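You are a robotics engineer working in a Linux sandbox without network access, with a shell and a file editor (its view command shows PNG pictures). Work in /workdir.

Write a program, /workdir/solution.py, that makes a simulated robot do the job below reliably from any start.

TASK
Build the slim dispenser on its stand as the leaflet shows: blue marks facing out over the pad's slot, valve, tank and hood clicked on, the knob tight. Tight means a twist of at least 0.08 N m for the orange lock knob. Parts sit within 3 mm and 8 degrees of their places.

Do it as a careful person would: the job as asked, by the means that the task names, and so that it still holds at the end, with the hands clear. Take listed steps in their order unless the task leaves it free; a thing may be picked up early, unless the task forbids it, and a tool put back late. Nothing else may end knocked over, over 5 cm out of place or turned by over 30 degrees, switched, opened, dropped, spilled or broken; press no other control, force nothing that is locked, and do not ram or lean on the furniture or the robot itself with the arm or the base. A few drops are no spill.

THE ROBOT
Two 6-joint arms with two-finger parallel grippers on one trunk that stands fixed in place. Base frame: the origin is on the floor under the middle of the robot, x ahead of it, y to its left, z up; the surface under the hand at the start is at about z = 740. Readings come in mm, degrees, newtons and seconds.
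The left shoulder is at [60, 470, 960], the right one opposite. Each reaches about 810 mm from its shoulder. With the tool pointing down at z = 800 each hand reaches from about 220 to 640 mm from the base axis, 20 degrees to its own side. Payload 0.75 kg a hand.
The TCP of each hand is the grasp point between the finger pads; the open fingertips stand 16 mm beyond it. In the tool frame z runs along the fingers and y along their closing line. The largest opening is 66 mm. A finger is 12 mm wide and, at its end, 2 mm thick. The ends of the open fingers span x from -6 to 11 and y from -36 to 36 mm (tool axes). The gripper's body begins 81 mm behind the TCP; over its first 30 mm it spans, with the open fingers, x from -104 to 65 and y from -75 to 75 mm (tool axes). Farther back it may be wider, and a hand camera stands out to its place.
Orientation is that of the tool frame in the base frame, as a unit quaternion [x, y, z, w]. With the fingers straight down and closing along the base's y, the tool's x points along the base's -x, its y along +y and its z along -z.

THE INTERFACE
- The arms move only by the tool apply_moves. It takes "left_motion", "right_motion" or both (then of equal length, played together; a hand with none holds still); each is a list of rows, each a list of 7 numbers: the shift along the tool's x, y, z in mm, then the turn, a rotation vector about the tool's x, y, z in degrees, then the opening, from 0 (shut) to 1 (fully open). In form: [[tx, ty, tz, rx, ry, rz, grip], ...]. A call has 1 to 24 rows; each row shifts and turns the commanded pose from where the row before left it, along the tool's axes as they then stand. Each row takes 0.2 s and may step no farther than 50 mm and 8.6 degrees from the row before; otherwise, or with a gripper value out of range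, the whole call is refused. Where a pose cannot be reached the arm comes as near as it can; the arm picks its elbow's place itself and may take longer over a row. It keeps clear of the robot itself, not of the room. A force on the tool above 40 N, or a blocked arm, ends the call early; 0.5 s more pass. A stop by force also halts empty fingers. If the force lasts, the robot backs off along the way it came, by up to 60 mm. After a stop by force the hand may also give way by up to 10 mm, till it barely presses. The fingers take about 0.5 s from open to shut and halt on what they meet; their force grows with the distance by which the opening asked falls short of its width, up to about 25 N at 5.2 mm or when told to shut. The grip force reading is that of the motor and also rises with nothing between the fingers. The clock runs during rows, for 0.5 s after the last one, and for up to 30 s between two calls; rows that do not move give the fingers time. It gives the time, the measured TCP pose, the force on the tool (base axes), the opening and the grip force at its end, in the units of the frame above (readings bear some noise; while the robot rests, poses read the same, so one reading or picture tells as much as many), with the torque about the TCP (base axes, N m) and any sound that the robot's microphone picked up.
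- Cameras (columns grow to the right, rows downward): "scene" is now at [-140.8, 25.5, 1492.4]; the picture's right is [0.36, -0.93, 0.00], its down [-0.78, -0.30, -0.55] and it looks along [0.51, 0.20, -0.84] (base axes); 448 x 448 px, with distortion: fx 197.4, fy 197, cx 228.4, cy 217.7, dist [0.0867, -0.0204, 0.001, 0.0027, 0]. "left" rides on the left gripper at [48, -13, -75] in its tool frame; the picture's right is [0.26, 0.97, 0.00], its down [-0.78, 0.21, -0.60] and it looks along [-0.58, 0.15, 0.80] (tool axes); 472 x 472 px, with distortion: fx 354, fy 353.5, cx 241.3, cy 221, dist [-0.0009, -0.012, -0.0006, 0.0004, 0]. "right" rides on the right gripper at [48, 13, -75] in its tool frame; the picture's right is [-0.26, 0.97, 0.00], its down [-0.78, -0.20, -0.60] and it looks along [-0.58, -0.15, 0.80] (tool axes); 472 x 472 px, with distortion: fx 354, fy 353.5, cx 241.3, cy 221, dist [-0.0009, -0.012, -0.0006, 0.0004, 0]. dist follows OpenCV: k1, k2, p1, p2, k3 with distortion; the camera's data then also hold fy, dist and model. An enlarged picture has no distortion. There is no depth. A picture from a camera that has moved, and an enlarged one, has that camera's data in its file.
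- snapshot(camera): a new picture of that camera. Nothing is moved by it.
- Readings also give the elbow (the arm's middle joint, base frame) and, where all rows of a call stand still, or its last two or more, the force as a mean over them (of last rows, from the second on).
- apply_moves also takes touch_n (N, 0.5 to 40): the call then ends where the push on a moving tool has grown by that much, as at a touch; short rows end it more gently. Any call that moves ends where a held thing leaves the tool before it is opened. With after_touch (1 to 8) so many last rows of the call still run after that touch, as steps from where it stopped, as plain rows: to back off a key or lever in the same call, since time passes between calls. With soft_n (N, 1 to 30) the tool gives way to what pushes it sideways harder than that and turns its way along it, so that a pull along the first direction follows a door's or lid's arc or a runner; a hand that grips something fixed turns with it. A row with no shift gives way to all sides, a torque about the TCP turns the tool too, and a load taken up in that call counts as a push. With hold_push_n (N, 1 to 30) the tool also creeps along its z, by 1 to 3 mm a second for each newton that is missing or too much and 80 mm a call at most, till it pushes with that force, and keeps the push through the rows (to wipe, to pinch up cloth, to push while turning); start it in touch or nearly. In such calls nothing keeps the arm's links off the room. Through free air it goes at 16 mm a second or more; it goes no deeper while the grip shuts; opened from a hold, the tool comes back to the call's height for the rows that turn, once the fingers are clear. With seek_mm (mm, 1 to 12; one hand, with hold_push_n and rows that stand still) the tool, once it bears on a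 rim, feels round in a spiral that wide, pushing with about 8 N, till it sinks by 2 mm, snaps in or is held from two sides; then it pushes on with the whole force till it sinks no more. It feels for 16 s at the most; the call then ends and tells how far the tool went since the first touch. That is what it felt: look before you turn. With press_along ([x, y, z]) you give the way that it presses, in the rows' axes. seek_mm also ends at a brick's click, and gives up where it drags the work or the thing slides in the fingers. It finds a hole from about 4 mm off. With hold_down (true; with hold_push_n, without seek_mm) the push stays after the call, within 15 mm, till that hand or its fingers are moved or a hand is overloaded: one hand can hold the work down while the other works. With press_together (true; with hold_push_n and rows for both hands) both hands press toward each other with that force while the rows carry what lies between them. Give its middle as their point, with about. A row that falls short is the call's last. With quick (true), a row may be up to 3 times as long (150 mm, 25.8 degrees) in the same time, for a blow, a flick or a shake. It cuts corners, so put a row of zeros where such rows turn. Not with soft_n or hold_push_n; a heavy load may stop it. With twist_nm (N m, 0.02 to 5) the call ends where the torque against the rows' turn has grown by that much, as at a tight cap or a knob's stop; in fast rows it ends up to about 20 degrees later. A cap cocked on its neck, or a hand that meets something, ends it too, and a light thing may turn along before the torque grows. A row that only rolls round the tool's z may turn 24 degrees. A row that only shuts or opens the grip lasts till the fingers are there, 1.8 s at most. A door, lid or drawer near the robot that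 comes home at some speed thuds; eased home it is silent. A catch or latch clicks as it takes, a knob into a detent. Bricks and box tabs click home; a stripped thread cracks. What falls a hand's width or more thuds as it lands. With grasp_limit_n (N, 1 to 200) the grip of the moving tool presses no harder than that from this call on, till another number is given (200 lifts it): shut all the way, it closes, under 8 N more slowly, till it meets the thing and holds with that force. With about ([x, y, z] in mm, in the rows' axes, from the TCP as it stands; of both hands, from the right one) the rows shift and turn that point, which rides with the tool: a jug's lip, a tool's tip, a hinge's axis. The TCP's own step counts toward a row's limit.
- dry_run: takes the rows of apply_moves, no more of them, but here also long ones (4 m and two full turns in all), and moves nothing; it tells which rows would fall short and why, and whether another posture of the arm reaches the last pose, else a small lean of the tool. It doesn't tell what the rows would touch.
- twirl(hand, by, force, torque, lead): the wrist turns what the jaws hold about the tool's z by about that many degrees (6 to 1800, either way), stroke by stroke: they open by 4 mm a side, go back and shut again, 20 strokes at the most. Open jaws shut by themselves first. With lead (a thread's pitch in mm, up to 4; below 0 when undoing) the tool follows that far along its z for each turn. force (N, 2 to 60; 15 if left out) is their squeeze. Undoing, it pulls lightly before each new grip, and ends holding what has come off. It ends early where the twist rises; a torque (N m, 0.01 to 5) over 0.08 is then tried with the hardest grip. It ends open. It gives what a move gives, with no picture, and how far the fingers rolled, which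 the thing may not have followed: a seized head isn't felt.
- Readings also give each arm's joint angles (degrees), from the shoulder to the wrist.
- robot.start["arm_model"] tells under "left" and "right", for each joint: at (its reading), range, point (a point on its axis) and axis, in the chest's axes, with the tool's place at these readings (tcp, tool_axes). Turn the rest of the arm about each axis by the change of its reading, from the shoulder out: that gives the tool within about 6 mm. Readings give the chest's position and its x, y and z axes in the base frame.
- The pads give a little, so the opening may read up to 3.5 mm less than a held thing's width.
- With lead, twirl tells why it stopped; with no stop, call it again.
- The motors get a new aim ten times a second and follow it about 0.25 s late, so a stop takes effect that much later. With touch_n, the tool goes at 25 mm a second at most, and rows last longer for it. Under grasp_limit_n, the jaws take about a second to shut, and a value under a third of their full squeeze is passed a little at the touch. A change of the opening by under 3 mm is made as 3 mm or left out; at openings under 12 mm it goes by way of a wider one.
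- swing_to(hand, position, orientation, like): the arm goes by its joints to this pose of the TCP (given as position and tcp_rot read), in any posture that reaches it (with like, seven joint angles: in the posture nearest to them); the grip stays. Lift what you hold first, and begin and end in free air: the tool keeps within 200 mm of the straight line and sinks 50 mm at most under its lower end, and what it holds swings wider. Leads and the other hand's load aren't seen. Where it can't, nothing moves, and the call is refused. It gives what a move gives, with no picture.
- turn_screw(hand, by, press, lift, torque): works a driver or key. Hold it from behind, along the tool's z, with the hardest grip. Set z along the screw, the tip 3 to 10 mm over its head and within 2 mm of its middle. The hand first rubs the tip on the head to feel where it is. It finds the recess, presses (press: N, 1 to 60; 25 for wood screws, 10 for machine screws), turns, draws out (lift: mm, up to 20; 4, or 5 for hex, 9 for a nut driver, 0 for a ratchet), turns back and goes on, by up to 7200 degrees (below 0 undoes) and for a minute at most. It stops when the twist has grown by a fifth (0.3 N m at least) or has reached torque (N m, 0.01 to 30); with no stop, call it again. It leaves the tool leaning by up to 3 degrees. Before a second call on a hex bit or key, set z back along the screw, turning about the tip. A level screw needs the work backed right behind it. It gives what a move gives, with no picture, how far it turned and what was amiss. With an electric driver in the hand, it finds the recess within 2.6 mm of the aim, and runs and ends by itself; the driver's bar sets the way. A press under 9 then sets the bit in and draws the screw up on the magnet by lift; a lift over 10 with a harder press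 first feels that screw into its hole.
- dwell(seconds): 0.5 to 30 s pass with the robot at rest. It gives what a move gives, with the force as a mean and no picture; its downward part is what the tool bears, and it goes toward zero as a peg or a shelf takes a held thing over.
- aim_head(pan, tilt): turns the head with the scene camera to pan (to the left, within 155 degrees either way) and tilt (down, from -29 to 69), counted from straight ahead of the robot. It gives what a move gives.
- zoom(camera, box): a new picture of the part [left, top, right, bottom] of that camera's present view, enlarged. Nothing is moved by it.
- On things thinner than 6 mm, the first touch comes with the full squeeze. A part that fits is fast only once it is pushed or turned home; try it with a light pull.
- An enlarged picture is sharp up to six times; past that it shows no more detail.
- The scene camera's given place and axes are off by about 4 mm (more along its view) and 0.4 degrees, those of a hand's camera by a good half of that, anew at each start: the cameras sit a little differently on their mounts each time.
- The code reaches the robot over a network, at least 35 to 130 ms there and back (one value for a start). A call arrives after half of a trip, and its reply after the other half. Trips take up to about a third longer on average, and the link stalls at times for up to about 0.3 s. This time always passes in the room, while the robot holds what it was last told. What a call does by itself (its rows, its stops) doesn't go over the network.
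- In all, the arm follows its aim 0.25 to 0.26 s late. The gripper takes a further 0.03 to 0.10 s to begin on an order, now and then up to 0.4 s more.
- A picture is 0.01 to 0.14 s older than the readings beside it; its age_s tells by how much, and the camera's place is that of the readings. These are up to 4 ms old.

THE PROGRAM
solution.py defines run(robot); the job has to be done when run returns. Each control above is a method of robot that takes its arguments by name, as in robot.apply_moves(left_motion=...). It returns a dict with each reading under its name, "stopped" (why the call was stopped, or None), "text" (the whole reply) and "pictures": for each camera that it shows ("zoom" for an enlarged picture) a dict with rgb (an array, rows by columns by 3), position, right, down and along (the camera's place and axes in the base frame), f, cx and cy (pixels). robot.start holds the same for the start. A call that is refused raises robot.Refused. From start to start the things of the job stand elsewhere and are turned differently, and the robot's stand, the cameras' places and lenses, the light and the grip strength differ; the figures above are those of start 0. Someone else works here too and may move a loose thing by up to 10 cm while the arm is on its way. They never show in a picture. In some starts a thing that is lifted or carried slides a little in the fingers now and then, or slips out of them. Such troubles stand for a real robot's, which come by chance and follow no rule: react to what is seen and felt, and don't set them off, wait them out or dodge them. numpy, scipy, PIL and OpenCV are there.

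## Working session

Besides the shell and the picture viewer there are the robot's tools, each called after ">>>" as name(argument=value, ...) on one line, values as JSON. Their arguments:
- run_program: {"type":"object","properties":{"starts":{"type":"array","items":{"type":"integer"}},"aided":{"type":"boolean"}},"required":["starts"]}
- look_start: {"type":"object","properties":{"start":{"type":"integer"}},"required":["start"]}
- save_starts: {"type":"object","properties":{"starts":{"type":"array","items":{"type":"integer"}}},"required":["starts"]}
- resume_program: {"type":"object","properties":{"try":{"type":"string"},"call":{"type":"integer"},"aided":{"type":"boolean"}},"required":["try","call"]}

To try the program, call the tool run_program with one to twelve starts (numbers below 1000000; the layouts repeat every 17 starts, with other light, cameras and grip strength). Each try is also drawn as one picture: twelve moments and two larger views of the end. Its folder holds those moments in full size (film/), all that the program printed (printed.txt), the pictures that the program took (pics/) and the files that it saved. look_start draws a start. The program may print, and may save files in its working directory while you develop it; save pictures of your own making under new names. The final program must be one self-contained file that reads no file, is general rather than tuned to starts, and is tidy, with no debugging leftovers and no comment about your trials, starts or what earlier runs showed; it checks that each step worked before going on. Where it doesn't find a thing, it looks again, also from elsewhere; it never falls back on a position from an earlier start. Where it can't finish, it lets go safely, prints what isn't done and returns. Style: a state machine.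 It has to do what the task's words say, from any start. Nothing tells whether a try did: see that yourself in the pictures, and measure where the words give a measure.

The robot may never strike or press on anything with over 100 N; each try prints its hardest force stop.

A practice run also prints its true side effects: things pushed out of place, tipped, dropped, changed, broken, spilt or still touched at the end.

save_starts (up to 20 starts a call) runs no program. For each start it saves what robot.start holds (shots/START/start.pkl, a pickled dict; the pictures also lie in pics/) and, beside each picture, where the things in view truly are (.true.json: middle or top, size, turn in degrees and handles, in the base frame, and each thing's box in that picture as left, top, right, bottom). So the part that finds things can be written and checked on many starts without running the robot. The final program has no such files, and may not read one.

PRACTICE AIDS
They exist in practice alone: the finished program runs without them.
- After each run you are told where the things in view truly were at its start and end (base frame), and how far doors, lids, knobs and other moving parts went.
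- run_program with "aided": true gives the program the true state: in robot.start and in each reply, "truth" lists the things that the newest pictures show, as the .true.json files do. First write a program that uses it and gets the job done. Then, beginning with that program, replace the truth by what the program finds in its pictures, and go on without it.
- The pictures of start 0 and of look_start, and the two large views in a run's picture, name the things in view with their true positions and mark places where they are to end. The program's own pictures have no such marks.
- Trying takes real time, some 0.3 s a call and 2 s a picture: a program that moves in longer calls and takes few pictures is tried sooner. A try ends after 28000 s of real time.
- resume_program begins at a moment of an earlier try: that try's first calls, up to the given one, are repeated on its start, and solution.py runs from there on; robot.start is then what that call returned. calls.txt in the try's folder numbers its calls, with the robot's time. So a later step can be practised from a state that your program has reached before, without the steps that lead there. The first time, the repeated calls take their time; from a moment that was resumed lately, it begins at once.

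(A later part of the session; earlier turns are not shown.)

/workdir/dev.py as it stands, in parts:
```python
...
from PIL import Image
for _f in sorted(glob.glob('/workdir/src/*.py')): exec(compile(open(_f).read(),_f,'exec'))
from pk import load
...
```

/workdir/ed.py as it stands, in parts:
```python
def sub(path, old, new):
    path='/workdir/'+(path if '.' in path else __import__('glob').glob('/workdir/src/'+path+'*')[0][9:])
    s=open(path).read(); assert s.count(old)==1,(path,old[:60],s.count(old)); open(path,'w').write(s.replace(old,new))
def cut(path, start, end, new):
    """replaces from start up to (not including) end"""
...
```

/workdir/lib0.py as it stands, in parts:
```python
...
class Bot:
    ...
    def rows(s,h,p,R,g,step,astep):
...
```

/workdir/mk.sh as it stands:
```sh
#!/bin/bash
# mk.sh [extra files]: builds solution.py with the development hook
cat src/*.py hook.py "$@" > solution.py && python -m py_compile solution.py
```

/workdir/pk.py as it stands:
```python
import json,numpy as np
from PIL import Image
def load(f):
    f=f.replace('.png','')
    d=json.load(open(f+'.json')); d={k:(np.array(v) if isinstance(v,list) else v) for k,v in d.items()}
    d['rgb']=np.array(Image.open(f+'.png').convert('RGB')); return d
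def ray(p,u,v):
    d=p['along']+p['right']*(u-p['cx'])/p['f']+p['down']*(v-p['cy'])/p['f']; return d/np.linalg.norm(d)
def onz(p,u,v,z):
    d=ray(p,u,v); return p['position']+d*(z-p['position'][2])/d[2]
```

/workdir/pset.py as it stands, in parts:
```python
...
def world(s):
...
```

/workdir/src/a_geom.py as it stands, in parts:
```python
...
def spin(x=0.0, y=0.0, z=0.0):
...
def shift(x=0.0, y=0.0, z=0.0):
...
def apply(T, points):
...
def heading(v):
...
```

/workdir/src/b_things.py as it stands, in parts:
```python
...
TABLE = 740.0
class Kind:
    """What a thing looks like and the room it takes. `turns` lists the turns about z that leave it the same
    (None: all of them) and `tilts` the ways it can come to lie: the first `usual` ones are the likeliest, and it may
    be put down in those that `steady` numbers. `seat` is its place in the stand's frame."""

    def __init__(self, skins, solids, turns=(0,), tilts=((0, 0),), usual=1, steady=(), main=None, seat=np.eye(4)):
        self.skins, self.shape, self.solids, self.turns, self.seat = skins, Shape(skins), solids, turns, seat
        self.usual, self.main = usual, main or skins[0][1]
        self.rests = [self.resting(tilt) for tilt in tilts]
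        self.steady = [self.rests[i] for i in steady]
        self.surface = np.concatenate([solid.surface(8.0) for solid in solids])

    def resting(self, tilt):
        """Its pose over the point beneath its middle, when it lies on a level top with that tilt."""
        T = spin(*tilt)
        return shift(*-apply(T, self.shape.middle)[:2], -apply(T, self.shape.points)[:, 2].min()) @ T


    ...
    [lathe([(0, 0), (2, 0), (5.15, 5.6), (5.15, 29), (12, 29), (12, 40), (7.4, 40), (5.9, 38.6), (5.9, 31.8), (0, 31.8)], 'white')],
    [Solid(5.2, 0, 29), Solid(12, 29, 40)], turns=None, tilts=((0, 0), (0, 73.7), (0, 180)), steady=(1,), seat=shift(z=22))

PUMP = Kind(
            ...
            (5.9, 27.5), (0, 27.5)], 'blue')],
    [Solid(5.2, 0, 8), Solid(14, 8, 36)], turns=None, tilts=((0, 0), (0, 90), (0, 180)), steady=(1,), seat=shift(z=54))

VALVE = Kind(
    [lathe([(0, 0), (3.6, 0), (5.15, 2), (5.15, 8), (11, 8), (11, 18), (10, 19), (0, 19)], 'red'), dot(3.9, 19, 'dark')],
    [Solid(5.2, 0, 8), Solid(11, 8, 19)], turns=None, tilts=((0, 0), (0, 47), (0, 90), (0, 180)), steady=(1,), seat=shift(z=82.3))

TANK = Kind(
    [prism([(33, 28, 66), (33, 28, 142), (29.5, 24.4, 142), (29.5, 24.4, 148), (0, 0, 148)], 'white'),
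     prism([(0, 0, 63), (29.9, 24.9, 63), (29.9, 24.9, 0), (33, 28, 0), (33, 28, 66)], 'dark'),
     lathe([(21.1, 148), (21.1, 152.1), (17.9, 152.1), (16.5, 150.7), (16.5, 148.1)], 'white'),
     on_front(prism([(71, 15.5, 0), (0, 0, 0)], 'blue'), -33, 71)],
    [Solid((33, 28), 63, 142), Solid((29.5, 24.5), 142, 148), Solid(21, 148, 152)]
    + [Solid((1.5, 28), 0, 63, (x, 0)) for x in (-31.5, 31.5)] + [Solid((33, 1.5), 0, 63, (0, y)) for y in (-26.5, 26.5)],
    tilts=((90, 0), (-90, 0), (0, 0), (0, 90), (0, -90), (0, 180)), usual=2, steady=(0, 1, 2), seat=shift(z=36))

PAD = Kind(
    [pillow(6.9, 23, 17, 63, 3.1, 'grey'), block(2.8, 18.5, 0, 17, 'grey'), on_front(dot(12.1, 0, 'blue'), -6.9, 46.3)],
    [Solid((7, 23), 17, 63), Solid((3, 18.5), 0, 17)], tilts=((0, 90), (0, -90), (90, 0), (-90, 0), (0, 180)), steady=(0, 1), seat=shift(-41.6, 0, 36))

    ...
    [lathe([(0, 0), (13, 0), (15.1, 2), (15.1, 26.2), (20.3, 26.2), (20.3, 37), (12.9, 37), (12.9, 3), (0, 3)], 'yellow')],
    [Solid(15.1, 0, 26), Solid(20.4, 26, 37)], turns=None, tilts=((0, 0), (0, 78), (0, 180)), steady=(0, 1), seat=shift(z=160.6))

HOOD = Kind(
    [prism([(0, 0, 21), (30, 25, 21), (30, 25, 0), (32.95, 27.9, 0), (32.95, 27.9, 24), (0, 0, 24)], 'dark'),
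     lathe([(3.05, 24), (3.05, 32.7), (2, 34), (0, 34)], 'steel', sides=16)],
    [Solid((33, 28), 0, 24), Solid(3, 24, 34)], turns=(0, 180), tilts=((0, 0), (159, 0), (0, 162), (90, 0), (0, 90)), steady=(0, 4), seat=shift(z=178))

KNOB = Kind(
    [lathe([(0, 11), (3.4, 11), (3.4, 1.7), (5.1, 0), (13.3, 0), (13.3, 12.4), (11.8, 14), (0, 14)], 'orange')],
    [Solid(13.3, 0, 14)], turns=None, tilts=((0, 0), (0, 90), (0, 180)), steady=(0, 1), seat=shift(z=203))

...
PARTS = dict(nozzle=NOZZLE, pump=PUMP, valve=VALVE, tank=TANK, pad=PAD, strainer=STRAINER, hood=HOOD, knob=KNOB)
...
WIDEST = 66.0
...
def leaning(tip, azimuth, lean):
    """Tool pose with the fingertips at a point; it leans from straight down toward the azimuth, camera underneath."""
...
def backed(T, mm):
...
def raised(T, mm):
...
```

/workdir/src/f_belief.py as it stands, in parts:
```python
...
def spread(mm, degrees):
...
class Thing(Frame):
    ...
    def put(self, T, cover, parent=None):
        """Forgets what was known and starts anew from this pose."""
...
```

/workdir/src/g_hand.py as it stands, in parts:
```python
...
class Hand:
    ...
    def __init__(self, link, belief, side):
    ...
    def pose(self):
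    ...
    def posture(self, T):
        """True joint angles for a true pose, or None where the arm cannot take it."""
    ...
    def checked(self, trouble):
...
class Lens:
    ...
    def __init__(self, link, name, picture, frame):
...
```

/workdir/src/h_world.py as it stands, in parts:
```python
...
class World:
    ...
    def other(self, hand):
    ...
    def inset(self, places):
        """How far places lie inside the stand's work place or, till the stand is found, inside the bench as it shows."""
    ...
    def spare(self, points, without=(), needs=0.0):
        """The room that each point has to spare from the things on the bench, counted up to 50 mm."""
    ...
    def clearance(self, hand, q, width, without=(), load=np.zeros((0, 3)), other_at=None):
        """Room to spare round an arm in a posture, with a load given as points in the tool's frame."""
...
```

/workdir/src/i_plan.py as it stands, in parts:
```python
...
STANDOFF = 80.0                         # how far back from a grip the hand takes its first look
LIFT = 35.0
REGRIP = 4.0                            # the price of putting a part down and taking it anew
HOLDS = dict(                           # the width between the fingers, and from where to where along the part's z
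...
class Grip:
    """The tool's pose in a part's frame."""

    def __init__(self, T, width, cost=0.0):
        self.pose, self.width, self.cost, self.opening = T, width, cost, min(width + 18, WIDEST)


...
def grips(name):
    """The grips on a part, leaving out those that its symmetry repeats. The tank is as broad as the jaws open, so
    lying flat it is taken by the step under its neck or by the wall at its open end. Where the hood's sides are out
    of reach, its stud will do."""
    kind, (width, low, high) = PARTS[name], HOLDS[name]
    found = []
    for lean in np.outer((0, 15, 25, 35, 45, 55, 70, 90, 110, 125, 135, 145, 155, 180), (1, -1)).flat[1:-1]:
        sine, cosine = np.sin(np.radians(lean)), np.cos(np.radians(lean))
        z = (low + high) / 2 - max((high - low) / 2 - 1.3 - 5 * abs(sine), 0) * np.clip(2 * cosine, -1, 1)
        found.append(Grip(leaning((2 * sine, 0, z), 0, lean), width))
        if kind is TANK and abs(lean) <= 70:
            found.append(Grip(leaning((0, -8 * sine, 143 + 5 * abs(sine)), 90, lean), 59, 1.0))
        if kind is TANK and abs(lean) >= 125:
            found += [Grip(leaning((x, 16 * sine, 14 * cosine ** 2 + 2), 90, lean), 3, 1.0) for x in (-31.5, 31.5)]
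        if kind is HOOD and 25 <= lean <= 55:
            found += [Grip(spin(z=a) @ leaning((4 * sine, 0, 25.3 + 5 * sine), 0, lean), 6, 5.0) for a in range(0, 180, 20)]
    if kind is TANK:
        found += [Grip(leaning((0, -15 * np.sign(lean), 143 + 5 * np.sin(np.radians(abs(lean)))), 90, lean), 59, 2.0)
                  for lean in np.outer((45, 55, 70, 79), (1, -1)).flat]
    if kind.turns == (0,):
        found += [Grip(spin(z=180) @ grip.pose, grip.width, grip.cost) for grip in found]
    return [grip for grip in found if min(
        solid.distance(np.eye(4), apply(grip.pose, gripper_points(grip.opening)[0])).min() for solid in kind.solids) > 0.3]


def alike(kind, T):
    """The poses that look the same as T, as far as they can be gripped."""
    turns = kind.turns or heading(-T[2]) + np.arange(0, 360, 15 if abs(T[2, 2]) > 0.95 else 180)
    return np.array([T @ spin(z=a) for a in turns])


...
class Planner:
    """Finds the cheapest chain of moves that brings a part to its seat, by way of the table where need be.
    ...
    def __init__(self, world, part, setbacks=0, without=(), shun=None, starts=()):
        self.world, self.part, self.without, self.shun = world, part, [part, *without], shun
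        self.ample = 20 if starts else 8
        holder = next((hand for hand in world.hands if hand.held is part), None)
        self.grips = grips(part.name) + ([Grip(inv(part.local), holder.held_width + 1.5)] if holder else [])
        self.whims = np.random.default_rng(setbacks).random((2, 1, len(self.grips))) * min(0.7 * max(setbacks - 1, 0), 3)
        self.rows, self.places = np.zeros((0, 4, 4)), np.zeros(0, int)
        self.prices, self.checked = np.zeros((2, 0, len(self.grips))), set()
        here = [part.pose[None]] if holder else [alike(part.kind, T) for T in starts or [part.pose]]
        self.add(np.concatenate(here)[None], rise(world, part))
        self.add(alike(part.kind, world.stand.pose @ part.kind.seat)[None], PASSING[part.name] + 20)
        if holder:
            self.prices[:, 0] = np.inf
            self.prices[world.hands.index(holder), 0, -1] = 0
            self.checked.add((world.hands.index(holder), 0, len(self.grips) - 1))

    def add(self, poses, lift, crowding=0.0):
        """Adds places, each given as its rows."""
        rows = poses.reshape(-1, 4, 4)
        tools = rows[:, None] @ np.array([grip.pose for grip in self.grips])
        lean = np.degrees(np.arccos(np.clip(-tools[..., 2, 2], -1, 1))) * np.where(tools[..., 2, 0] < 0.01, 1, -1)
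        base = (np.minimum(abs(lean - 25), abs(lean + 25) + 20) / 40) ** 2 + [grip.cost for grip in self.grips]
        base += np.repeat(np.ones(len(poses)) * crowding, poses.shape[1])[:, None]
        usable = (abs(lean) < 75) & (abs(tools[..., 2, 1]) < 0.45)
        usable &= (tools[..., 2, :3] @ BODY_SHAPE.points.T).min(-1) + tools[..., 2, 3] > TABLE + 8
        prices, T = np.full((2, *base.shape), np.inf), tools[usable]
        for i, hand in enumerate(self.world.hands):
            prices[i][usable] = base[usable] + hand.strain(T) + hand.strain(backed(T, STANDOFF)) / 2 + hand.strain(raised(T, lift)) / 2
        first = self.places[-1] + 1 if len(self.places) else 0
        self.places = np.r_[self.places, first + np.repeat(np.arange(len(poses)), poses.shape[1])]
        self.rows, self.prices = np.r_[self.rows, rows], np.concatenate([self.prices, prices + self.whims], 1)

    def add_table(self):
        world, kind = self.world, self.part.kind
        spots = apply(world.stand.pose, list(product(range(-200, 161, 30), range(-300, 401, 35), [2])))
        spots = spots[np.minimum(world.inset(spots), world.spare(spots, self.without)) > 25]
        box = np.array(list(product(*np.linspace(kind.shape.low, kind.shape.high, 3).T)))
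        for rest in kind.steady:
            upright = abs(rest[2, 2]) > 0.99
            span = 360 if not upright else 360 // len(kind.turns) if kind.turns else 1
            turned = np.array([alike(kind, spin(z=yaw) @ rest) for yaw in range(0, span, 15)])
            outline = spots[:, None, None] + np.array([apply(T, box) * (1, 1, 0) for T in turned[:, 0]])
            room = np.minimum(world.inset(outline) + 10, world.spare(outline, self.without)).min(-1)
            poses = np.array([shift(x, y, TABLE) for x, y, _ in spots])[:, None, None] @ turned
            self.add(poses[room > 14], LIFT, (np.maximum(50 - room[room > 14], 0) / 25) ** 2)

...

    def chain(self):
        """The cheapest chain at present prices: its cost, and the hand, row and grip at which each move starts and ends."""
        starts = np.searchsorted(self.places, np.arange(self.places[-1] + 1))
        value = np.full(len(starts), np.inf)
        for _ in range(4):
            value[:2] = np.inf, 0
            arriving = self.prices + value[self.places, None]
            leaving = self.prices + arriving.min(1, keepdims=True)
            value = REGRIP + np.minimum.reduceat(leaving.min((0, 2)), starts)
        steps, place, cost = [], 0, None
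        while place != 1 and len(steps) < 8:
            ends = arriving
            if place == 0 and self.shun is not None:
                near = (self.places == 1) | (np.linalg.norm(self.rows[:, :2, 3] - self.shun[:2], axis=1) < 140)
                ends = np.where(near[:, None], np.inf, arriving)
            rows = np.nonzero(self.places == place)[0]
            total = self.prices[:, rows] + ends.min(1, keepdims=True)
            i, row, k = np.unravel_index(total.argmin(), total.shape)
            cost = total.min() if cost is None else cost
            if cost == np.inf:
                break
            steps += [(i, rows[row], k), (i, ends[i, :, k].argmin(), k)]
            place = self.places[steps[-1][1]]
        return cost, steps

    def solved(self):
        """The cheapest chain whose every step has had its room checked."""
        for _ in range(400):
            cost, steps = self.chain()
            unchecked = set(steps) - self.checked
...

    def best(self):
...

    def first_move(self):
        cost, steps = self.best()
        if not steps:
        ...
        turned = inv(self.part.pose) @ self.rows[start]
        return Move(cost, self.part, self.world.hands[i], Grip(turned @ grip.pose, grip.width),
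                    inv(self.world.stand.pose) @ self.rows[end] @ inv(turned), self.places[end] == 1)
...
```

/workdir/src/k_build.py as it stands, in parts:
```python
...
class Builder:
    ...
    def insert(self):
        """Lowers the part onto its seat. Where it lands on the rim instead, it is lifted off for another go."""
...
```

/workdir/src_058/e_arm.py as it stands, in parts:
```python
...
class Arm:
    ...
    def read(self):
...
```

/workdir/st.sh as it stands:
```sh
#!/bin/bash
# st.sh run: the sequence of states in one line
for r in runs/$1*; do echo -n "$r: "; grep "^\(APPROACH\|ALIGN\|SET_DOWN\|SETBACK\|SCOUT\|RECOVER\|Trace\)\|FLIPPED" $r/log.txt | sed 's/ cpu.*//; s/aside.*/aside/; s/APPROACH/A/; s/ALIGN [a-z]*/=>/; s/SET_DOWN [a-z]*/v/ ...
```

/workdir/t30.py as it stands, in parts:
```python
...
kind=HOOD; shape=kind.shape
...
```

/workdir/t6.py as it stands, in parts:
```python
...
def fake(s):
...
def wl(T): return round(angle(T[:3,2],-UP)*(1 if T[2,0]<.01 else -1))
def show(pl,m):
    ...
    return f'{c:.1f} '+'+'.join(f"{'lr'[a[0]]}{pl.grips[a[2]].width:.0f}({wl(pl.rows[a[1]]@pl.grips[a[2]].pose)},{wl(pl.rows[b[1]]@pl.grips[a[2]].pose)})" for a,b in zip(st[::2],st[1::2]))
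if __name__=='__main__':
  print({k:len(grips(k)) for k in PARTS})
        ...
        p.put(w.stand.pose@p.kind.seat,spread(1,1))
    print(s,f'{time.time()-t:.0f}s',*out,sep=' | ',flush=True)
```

```bash
cd /workdir; cp -r src src_063; cat > /tmp/e.py <<'E'
import sys; sys.path.insert(0,'/workdir')
from ed import *
sub('b','''the first `usual` ones are the likeliest, and it may
    be put down in those that `steady` numbers. `seat` is its place in the stand's frame."""''','''the first `usual` ones are the likeliest. `steady`
    lists the ways to put it down, each as the tilt at rest and then those from which it tips into that one.
    `seat` is its place in the stand's frame."""''')
sub('b',"self.steady = [self.rests[i] for i in steady]","self.steady = [[self.resting(tilt) for tilt in way] for way in steady]")
sub('b',"tilts=((0, 0), (0, 73.7), (0, 180)), steady=(1,), seat","tilts=((0, 0), (0, 73.7), (0, 180)),\n    steady=[[(0, 73.7), (0, 105)]], seat")
sub('b',"tilts=((0, 0), (0, 90), (0, 180)), steady=(1,), seat","tilts=((0, 0), (0, 90), (0, 180)),\n    steady=[[(0, 90), (0, 105)]], seat")
sub('b',"(0, 90), (0, 180)), steady=(1,), seat=shift(z=82.3)","(0, 90), (0, 180)),\n    steady=[[(0, 47), (0, 95)]], seat=shift(z=82.3)")
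sub('b',"usual=2, steady=(0, 1, 2), seat","usual=2,\n    steady=[[(90, 0)], [(-90, 0)], [(0, 0)]], seat")
sub('b',"(0, 180)), steady=(0, 1), seat=shift(-41.6, 0, 36)","(0, 180)),\n    steady=[[(0, 90), (0, 15), (0, 165)]], seat=shift(-41.6, 0, 36)")
sub('b',"(0, 78), (0, 180)), steady=(0, 1), seat","(0, 78), (0, 180)),\n    steady=[[(0, 0)], [(0, 78), (0, 100)]], seat")
sub('b',"(90, 0), (0, 90)), steady=(0, 4), seat","(90, 0), (0, 90)),\n    steady=[[(0, 0)], [(0, 90)]], seat")
sub('b',"(0, 90), (0, 180)), steady=(0, 1), seat=shift(z=203)","(0, 90), (0, 180)),\n    steady=[[(0, 0)], [(0, 90), (0, 100)]], seat=shift(z=203)")

sub('i','''    def __init__(self, T, width, cost=0.0):
        self.pose, self.width, self.cost, self.opening = T, width, cost, min(width + 18, WIDEST)''','''    def __init__(self, T, width, cost=0.0, play=PLAYS[0]):
        self.pose, self.width, self.cost, self.opening = T, width, cost, min(width + play, WIDEST)''')
sub('i','''REGRIP = 4.0 ''','''PLAYS = (18, 9)                         # by how much the jaws open wider than a part, as a rule and in a tight spot
LEANS = (15, 25, 35, 45, 55, 70, 90, 110, 125, 135, 145, 155)
REGRIP = 4.0 ''')
sub('i','''    for lean in np.outer((0, 15, 25, 35, 45, 55, 70, 90, 110, 125, 135, 145, 155, 180), (1, -1)).flat[1:-1]:''','''    for lean in (0, 180, *np.outer(LEANS + (50, 62, 80, 100, 118, 130) * (kind is not TANK), (1, -1)).flat):''')
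sub('i','''        if kind is HOOD and 25 <= lean <= 55:
''','''        if kind is HOOD and abs(lean) >= 110:
            found.append(Grip(leaning((2 * sine, 0, 11), 0, lean), width, 0.5))
        if kind is HOOD and lean in (25, 35, 45, 55):
''')
sub('i','''def alike(kind, T):
    """The poses that look the same as T, as far as they can be gripped."""
    turns = kind.turns or heading(-T[2]) + np.arange(0, 360, 15 if abs(T[2, 2]) > 0.95 else 180)
''','''def alike(kind, T, rolls=(0,)):
    """The poses that look the same as T, as far as they can be gripped."""
    turns = kind.turns or heading(-T[2]) + (np.arange(0, 360, 15) if abs(T[2, 2]) > 0.95 else np.add.outer((0, 180), rolls).ravel())
''')
sub('i',"[alike(part.kind, T) for T in starts or [part.pose]]","[alike(part.kind, T, (0, -12, 12, -24, 24)) for T in starts or [part.pose]]")
sub('i',"self.prices, self.checked = np.zeros((2, 0, len(self.grips))), set()","self.prices, self.checked, self.plays = np.zeros((2, 0, len(self.grips))), set(), {}")
sub('i','''    def add(self, poses, lift, crowding=0.0):
        """Adds places, each given as its rows."""''','''    def add(self, poses, lift, extra=0.0):
        """Adds places, each given as its rows, which may have extra prices."""''')
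sub('i',"        base += np.repeat(np.ones(len(poses)) * crowding, poses.shape[1])[:, None]\n","        base += (tools[..., 2, 1] / 0.3) ** 2 + np.broadcast_to(extra, poses.shape[:2]).reshape(-1, 1)\n")
cut('i','        for rest in kind.steady:','    def chain(self):','''        for rests in kind.steady:
            span = 360 if abs(rests[0][2, 2]) < 0.99 else 360 // len(kind.turns) if kind.turns else 1
            turned = np.array([np.concatenate([alike(kind, spin(z=yaw) @ T) for T in rests]) for yaw in range(0, span, 15)])
            outline = spots[:, None, None] + np.array([apply(T, box) * (1, 1, 0) for T in turned[:, 0]])
            room = np.minimum(world.inset(outline) + 10, world.spare(outline, self.without)).min(-1)
            poses = np.array([shift(x, y, TABLE) for x, y, _ in spots])[:, None, None] @ turned
            tipping = 2.0 * (np.arange(turned.shape[1]) * len(rests) >= turned.shape[1])
            self.add(poses[room > 14], LIFT, (np.maximum(50 - room[room > 14, None], 0) / 25) ** 2 + tipping)

    def tightness(self, i, row, k):
        """The price of the room that a hand has at a row, coming and going with its fingers open."""
        hand, grip = self.world.hands[i], self.grips[k]
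        T, idle = self.rows[row] @ grip.pose, self.world.other(hand).home
        postures = [hand.posture(P) for P in [backed(T, back) for back in (0, 10, 30, 55, STANDOFF)] + [raised(T, LIFT)]]
        for surcharge, play in enumerate([12] if self.places[row] else PLAYS):
            opening = min(grip.width + play, WIDEST)
            spares = list(takewhile(lambda spare: spare >= 0, (
                -1 if q is None else self.world.clearance(hand, q, opening, self.without, other_at=idle) for q in postures)))
            if len(spares) == len(postures):
                self.plays[i, row, k] = play
                return surcharge + 2 * (max(self.ample - min(spares[1:]), 0) / 8) ** 2
        return np.inf

''')
sub('i',"Grip(turned @ grip.pose, grip.width),","Grip(turned @ grip.pose, grip.width, play=self.plays.get(steps[0], 0)),")
E
python /tmp/e.py; A=nozzle,pump,valve,pad,strainer,hood,knob; timeout 570 python t47.py $A 0 1 2 7 > /tmp/o0.txt & timeout 570 python t47.py $A 10 11 12 3 > /tmp/o1.txt; wait; cat /tmp/o0.txt /tmp/o1.txt
```

```text
0| 311s| nozz 11 12 2X | pump 11 11 S2 | valv 11 S1 XS XX | pad 2X XX XX XX 2S | stra 11 11 22 | hood 11 22 22 S1 21 | knob 11 11 X2 
1| 175s| nozz 11 11 2X | pump 11 21 X2 | valv 11 11 11 2X | pad X1 XX XX XX 22 | stra 11 12 22 | hood 11 2X 22 1S 1X | knob 11 11 22 
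10| 222s| nozz 11 12 22 | pump 11 22 22 | valv 11 11 X1 XX | pad 22 XX XX XX X2 | stra 11 21 22 | hood 22 22 22 1S 11 | knob 11 11 22 
11| 231s| nozz 11 11 XX | pump 11 12 2X | valv 11 11 22 XX | pad 2S XX XX XX XX | stra 11 11 22 | hood 22 22 22 11 21 | knob 11 11 22 
```

```bash
cd /workdir; cat > t49.py <<'E'
import sys
args=sys.argv[1:]; sys.argv=sys.argv[:1]
exec(open('t6.py').read().split("if __name__")[0])
k,ri=args[0],int(args[1])
w=fake(11)
for n in list(PARTS)[:list(PARTS).index(k)]: w.things[n].put(w.stand.pose@PARTS[n].seat,spread(1,1))
p=w.things[k]
for yaw in (0,90,180,270):
    T=shift(380,230,740)@spin(z=yaw)@p.kind.rests[ri]; p.put(T,spread(1,1)); pl=Planner(w,p); t=time.time(); c,st=pl.best()
    free=[(i,r,g) for i,r,g in zip(*np.nonzero(np.isfinite(pl.prices[:,pl.places==0]))) if pl.tightness(i,r,g)<99]
    print(yaw,f'{time.time()-t:.0f}s',len(pl.rows),len(pl.checked),'free',sorted({(wl(pl.rows[r]@pl.grips[g].pose),int(g)) for i,r,g in free}),'ends',{int(g):int(np.isfinite(pl.prices[:,pl.places>1,g]).sum()) for i,r,g in free},show(pl,st or None))
E
python t49.py pad 1; python t49.py valve 3; python t49.py nozzle 2
```

```text
0 3s 6734 8 free [(-40, 37), (-35, 19), (-28, 35), (-28, 66), (-20, 17), (-20, 50), (-10, 33), (-10, 68), (0, 15), (0, 52), (10, 31), (10, 70), (20, 13), (20, 54), (28, 29), (28, 72), (35, 11), (35, 56), (40, 27), (40, 74), (45, 9), (45, 58)] ends {9: 0, 11: 0, 13: 0, 15: 0, 17: 0, 19: 0, 27: 0, 29: 0, 31: 0, 33: 0, 35: 0, 37: 0, 50: 0, 52: 0, 54: 0, 56: 0, 58: 0, 66: 0, 68: 0, 70: 0, 72: 0, 74: 0} NONE
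90 4s 6734 126 free [(-40, 37), (-40, 64), (-35, 19), (-35, 48), (-28, 35), (-28, 66), (-20, 17), (-20, 50), (-10, 33), (-10, 68), (0, 15), (0, 52), (10, 31), (10, 70), (20, 13), (20, 54), (28, 29), (28, 72), (35, 11), (35, 56), (40, 27), (40, 74), (45, 9), (45, 58)] ends {9: 0, 11: 0, 13: 0, 15: 0, 17: 0, 19: 0, 27: 0, 29: 0, 31: 0, 33: 0, 35: 0, 37: 0, 48: 983, 50: 0, 52: 0, 54: 0, 56: 0, 58: 0, 64: 1146, 66: 0, 68: 0, 70: 0, 72: 0, 74: 0} 10.3 l46(-40,65)+r46(-20,70)
180 3s 6734 8 free [(-40, 37), (-35, 19), (-28, 35), (-28, 66), (-20, 17), (-20, 50), (-10, 33), (-10, 68), (0, 15), (0, 52), (10, 31), (10, 70), (20, 13), (20, 54), (28, 29), (28, 72), (35, 11), (35, 56), (40, 27), (40, 74), (45, 58)] ends {11: 0, 13: 0, 15: 0, 17: 0, 19: 0, 27: 0, 29: 0, 31: 0, 33: 0, 35: 0, 37: 0, 50: 0, 52: 0, 54: 0, 56: 0, 58: 0, 66: 0, 68: 0, 70: 0, 72: 0, 74: 0} NONE
270 4s 6734 120 free [(-40, 37), (-40, 64), (-35, 19), (-35, 48), (-28, 35), (-28, 66), (-20, 17), (-20, 50), (-10, 33), (-10, 68), (0, 15), (0, 52), (10, 31), (10, 70), (20, 13), (20, 54), (28, 29), (28, 72), (35, 11), (35, 56), (40, 27), (40, 74), (45, 9), (45, 58)] ends {9: 0, 11: 0, 13: 0, 15: 0, 17: 0, 19: 0, 27: 0, 29: 0, 31: 0, 33: 0, 35: 0, 37: 0, 48: 987, 50: 0, 52: 0, 54: 0, 56: 0, 58: 0, 64: 1145, 66: 0, 68: 0, 70: 0, 72: 0, 74: 0} 10.2 l46(-40,65)+r46(-20,70)
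0 4s 12536 43 free [(-35, 22), (-25, 24), (0, 1), (25, 25), (35, 23), (45, 21), (50, 37)] ends {1: 0, 21: 2343, 23: 0, 24: 0, 25: 0, 37: 2389, 22: 1855} 7.8 l22(-35,50)+l22(8,55)
90 4s 12536 45 free [(-35, 22), (-25, 24), (0, 1), (25, 25), (35, 23), (45, 21), (50, 37)] ends {1: 0, 22: 1855, 24: 0, 25: 0, 23: 0, 21: 2343, 37: 2389} 7.8 l22(-35,50)+l22(8,55)
180 4s 12536 46 free [(-35, 22), (-25, 24), (0, 1), (25, 25), (35, 23), (45, 21), (50, 37)] ends {1: 0, 21: 2343, 22: 1855, 23: 0, 24: 0, 25: 0, 37: 2389} 7.8 l22(-35,50)+l22(8,55)
270 4s 12536 47 free [(-35, 22), (-25, 24), (0, 1), (25, 25), (35, 23), (45, 21), (50, 37)] ends {1: 0, 21: 2343, 23: 0, 25: 0, 37: 2389, 24: 0, 22: 1855} 7.8 l22(-35,50)+l22(8,55)
0 4s 11224 46 free [(-35, 22), (-25, 24), (0, 1), (25, 25), (35, 23), (45, 21), (50, 37)] ends {1: 0, 21: 2262, 23: 2164, 24: 1705, 25: 0, 37: 2344, 22: 1951} 7.7 l24(45,-30)+l24(-24,50)
90 5s 11224 53 free [(-35, 22), (-25, 24), (0, 1), (25, 25), (35, 23), (45, 21), (50, 37)] ends {1: 0, 22: 1951, 24: 1705, 25: 0, 23: 2164, 21: 2262, 37: 2344} 7.7 l24(45,-30)+l24(-24,50)
180 5s 11224 53 free [(-35, 22), (-25, 24), (0, 1), (25, 25), (35, 23), (45, 21), (50, 37)] ends {1: 0, 21: 2262, 22: 1951, 23: 2164, 24: 1705, 25: 0, 37: 2344} 7.7 l24(45,-30)+l24(-24,50)
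270 4s 11224 50 free [(-35, 22), (-25, 24), (0, 1), (25, 25), (35, 23), (45, 21), (50, 37)] ends {1: 0, 21: 2262, 23: 2164, 25: 0, 37: 2344, 24: 1705, 22: 1951} 7.7 l24(45,-30)+l24(-24,50)
```

```bash
cd /workdir; cat > /tmp/e.py <<'E'
import sys; sys.path.insert(0,'/workdir')
from ed import *
sub('b',"steady=[[(0, 73.7), (0, 105)]]","steady=[[(0, 73.7), (0, 105)], [(0, 180)]]")
sub('b',"steady=[[(0, 90), (0, 105)]]","steady=[[(0, 90), (0, 105)], [(0, 180)]]")
sub('b',"steady=[[(0, 47), (0, 95)]]","steady=[[(0, 47), (0, 100)], [(0, 180)]]")
sub('b',"steady=[[(0, 90), (0, 15), (0, 165)]]","steady=[[(0, 90), (0, 10)], [(0, -90)]]")
sub('b',"[(0, 78), (0, 100)]]","[(0, 78), (0, 100)], [(0, 180)]]")
sub('b',"[(0, 90), (0, 100)]]","[(0, 90), (0, 100)], [(0, 180)]]")
cut('i','    def solved(self):','    def first_move(','''    def check(self, steps):
        for step in set(steps) - self.checked:
            self.prices[step] += self.tightness(*step)
            self.checked.add(step)

    def solved(self):
        """The cheapest chain whose every step has had its room checked. Where the way out of the first place is
        blocked, the next cheapest ones are checked along with it."""
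        first = self.prices[:, :np.sum(self.places == 0)]
        for _ in range(400):
            cost, steps = self.chain()
            if self.checked.issuperset(steps):
                return cost, steps
            self.check(steps)
            if self.prices[steps[0]] == np.inf:
                ranked = zip(*np.unravel_index(np.argsort(first, None)[:np.isfinite(first).sum()], first.shape))
                self.check([step for step in ranked if step not in self.checked][:12])
        return np.inf, []

    def best(self):
        cost, steps = self.solved()
        if cost <= REGRIP + 2 or np.isinf(self.prices[:, self.places == 0]).all():
            return cost, steps
        self.add_table()
        return self.solved()

''')
E
python /tmp/e.py; A=nozzle,pump,valve,pad,strainer,hood,knob; timeout 570 python t47.py $A 0 1 2 7 > /tmp/o0.txt & timeout 570 python t47.py $A 10 11 12 3 > /tmp/o1.txt; wait; cat /tmp/o0.txt /tmp/o1.txt
```

```text
0| 434s| nozz 11 12 2X | pump 11 11 32 | valv 11 S1 XS 3X | pad 2X 3X XX XX 3X | stra 11 11 22 | hood 11 22 22 S1 21 | knob 11 11 X2 
1| 122s| nozz 11 11 23 | pump 11 21 32 | valv 11 11 11 2X | pad X1 X2 XX XX 2X | stra 11 12 22 | hood 11 2S 22 1S 1X | knob 11 11 22 
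10| 249s| nozz 11 12 22 | pump 11 22 22 | valv 11 11 X1 3X | pad 22 33 XX XX XS | stra 11 21 22 | hood 22 22 22 1S 11 | knob 11 11 22 
11| 185s| nozz 11 11 3X | pump 11 12 2X | valv 11 11 22 33 | pad 2S 33 XX XX XX | stra 11 11 22 | hood 22 22 22 11 21 | knob 11 11 22 
```

```bash
cd /workdir; python t6.py 0 1 2 3 4 5 6 7 8 > /tmp/o0.txt & python t6.py 9 10 11 12 13 14 15 16 > /tmp/o1.txt; wait; cat /tmp/o0.txt /tmp/o1.txt; ./mk.sh
```

```text
{'nozzle': 38, 'pump': 38, 'valve': 38, 'tank': 112, 'pad': 76, 'strainer': 38, 'hood': 89, 'knob': 38}
0 | 3s | tank 9.4 l59(20,-70)+l56(25,25) | pad 3.2 l46(50,50)
1 | 6s | tank 9.5 l59(-35,55)+l56(55,55) | hood 6.3 l56(15,15)+r56(50,50)
2 | 2s | tank 7.5 l59(-35,55)+l56(35,35)
3 | 7s | tank 10.0 l59(-20,70)+l56(55,55) | hood 6.1 l56(25,25)+r56(50,50)
4 | 3s | tank 7.1 l59(-35,55)+l56(25,25) | pad 3.2 l46(50,50) | hood 4.7 l56(-15,-15)
5 | 5s | tank 4.1 r59(35,-55) | hood 6.5 l56(-35,55)+r56(-28,62)
6 | 3s | tank 7.7 l59(-20,70)+l56(25,25) | pad 3.2 l46(50,50)
7 | 3s | tank 6.3 r59(-20,70)
8 | 4s | tank NONE | pad 3.2 l46(50,50)
{'nozzle': 38, 'pump': 38, 'valve': 38, 'tank': 112, 'pad': 76, 'strainer': 38, 'hood': 89, 'knob': 38}
9 | 0s | tank 3.3 r59(-35,55)
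10 | 3s | nozz NONE | tank 11.1 l3(35,35)+r59(-20,70)
11 | 4s | tank 3.1 r59(-35,55) | hood 4.3 l56(15,15)+r56(35,35)
12 | 6s | tank 13.3 l3(35,35)+l59(-35,55)+l56(25,25) | pad 9.3 r46(25,15)+l46(-20,70)
13 | 6s | tank 12.7 l3(45,45)+r59(35,-55) | hood 4.1 l56(25,25)+r56(35,35)
14 | 2s | tank 8.8 l59(-20,70)+l56(35,35)
15 | 3s | tank 7.4 l59(-35,55)+l56(35,35)
16 | 1s | tank 3.3 r59(-35,55)
```

```bash
cd /workdir; sed -i "s#glob.glob('/workdir/src/\*.py')#glob.glob('/workdir/'+os.environ.get('SRC','src')+'/*.py')#" dev.py; SRC=src_063 python t6.py 10 12 1 3 5; ./st.sh 058_start61 | cut -c1-400;  ./st.sh 058_start63 | cut -c1-300; ./st.sh 046_start46 | cut -c1-600; ls -d runs/*start46
```

```text
{'nozzle': 26, 'pump': 26, 'valve': 26, 'tank': 112, 'pad': 52, 'strainer': 26, 'hood': 62, 'knob': 26}
10 | 4s | nozz NONE | tank 11.1 l3(35,35)+r59(-20,70)
12 | 4s | tank 13.3 l3(35,35)+l59(-35,55)+l56(25,25) | pad 10.3 r46(55,-35)+l46(-35,55)
1 | 5s | tank 9.5 l59(-35,55)+l56(55,55) | hood 6.6 l56(15,15)+r56(45,45)
3 | 4s | tank 10.0 l59(-20,70)+l56(55,55) | hood 6.2 l56(25,25)+r56(45,45)
5 | 3s | tank 4.1 r59(35,-55) | hood 6.7 l56(-25,-25)+r56(45,45)
runs/058_start61: A strainer R 40.6 25 4.0 aside;v R 41.1 24 4.0 aside;A nozzle R 24 39 0.9;=> R 23.9 39 0.5;A pump R 28 25 0.0;=> R 27.9 25 0.0;A valve R 22 25 0.0;=> R 22.0 26 0.0;A tank L 3 35 9.3 aside;v L 3.7 35 7.2 aside;A tank L 59 35 3.1;      FLIPPED tank;SETBACK the tank faces the wrong way;RECOVER;v L 59.8 54 5.2 aside;A tank L 56 45 0.6;=> L 56.7 46 0.3;A pad R 46 35 1.2;=> R 46.4 35 1
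runs/058_start63: A nozzle L 24 25 0.0;=> L 23.9 25 0.0;A pump L 28 35 0.3;=> L 28.1 36 0.1;A valve R 22 55 1.6;=> R 21.8 55 1.2;A tank L 3 35 13.3 aside;SETBACK the L arm was stopped: stopped in row 11 (left hand): the forc;RECOVER;SETBACK the L arm was stopped: stopped in row 6 (left hand): the fo
runs/046_start46: A nozzle L 24 25 0.0;=> L 24.3 25 0.0;A pump L 28 35 0.4;=> L 27.9 34 0.1;A valve R 22 45 1.4;=> R 21.8 45 1.4;A tank L 3 35 9.3 aside;v L 3.7 35 7.2 aside;A tank L 59 35 3.2;SETBACK the fingers missed the tank;RECOVER;A tank L 59 35 3.3;      FLIPPED tank;SETBACK the tank faces the wrong way;RECOVER;v L 59.6 54 4.6 aside;A tank L 56 25 0.3;=> L 56.7 25 0.0;A pad R 46 55 10.3 aside;v R 46.3 55 10.0 aside;A pad L 46 35 1.7;=> L 46.4 35 1.5;A strainer L 40.6 25 0.0;=> L 40.5 25 0.0;A hood L 56 25 0.0;=> L 56.3 25 0.0;A knob L 26.6 25 0.0;=> L 27.2 25 0.0;
runs/046_start46
```

```bash
cd /workdir; cat > /tmp/e.py <<'E'
import sys; sys.path.insert(0,'/workdir')
from ed import *
sub('i','''LEANS = (15, 25, 35, 45, 55, 70, 90, 110, 125, 135, 145, 155)
''','''LEANS = (15, 25, 35, 45, 55, 70, 90, 110, 125, 135, 145, 155)           # of the tool against a part's z
SPARE_LEANS = (50, 62, 80, 100, 118, 130)
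''')
sub('i',"LEANS + (50, 62, 80, 100, 118, 130) * (kind is not TANK)","LEANS + SPARE_LEANS * (kind is not TANK)")
sub('i',"found.append(Grip(leaning((2 * sine, 0, z), 0, lean), width))","found.append(Grip(leaning((2 * sine, 0, z), 0, lean), width, float(abs(lean) in SPARE_LEANS)))")
sub('i',"0, lean), width, 0.5))","0, lean), width, 2.0))")
E
python /tmp/e.py; python t6.py 0 1 3 5 12; ./mk.sh
```

```text
{'nozzle': 38, 'pump': 38, 'valve': 38, 'tank': 112, 'pad': 76, 'strainer': 38, 'hood': 89, 'knob': 38}
0 | 3s | tank 9.4 l59(20,-70)+l56(25,25) | pad 3.3 l46(55,55)
1 | 5s | tank 9.5 l59(-35,55)+l56(55,55) | hood 6.6 l56(15,15)+r56(45,45)
3 | 5s | tank 10.0 l59(-20,70)+l56(55,55) | hood 6.2 l56(25,25)+r56(45,45)
5 | 4s | tank 4.1 r59(35,-55) | hood 6.7 l56(-25,-25)+r56(45,45)
12 | 6s | tank 13.3 l3(35,35)+l59(-35,55)+l56(25,25) | pad 9.3 r46(25,15)+l46(-20,70)
```

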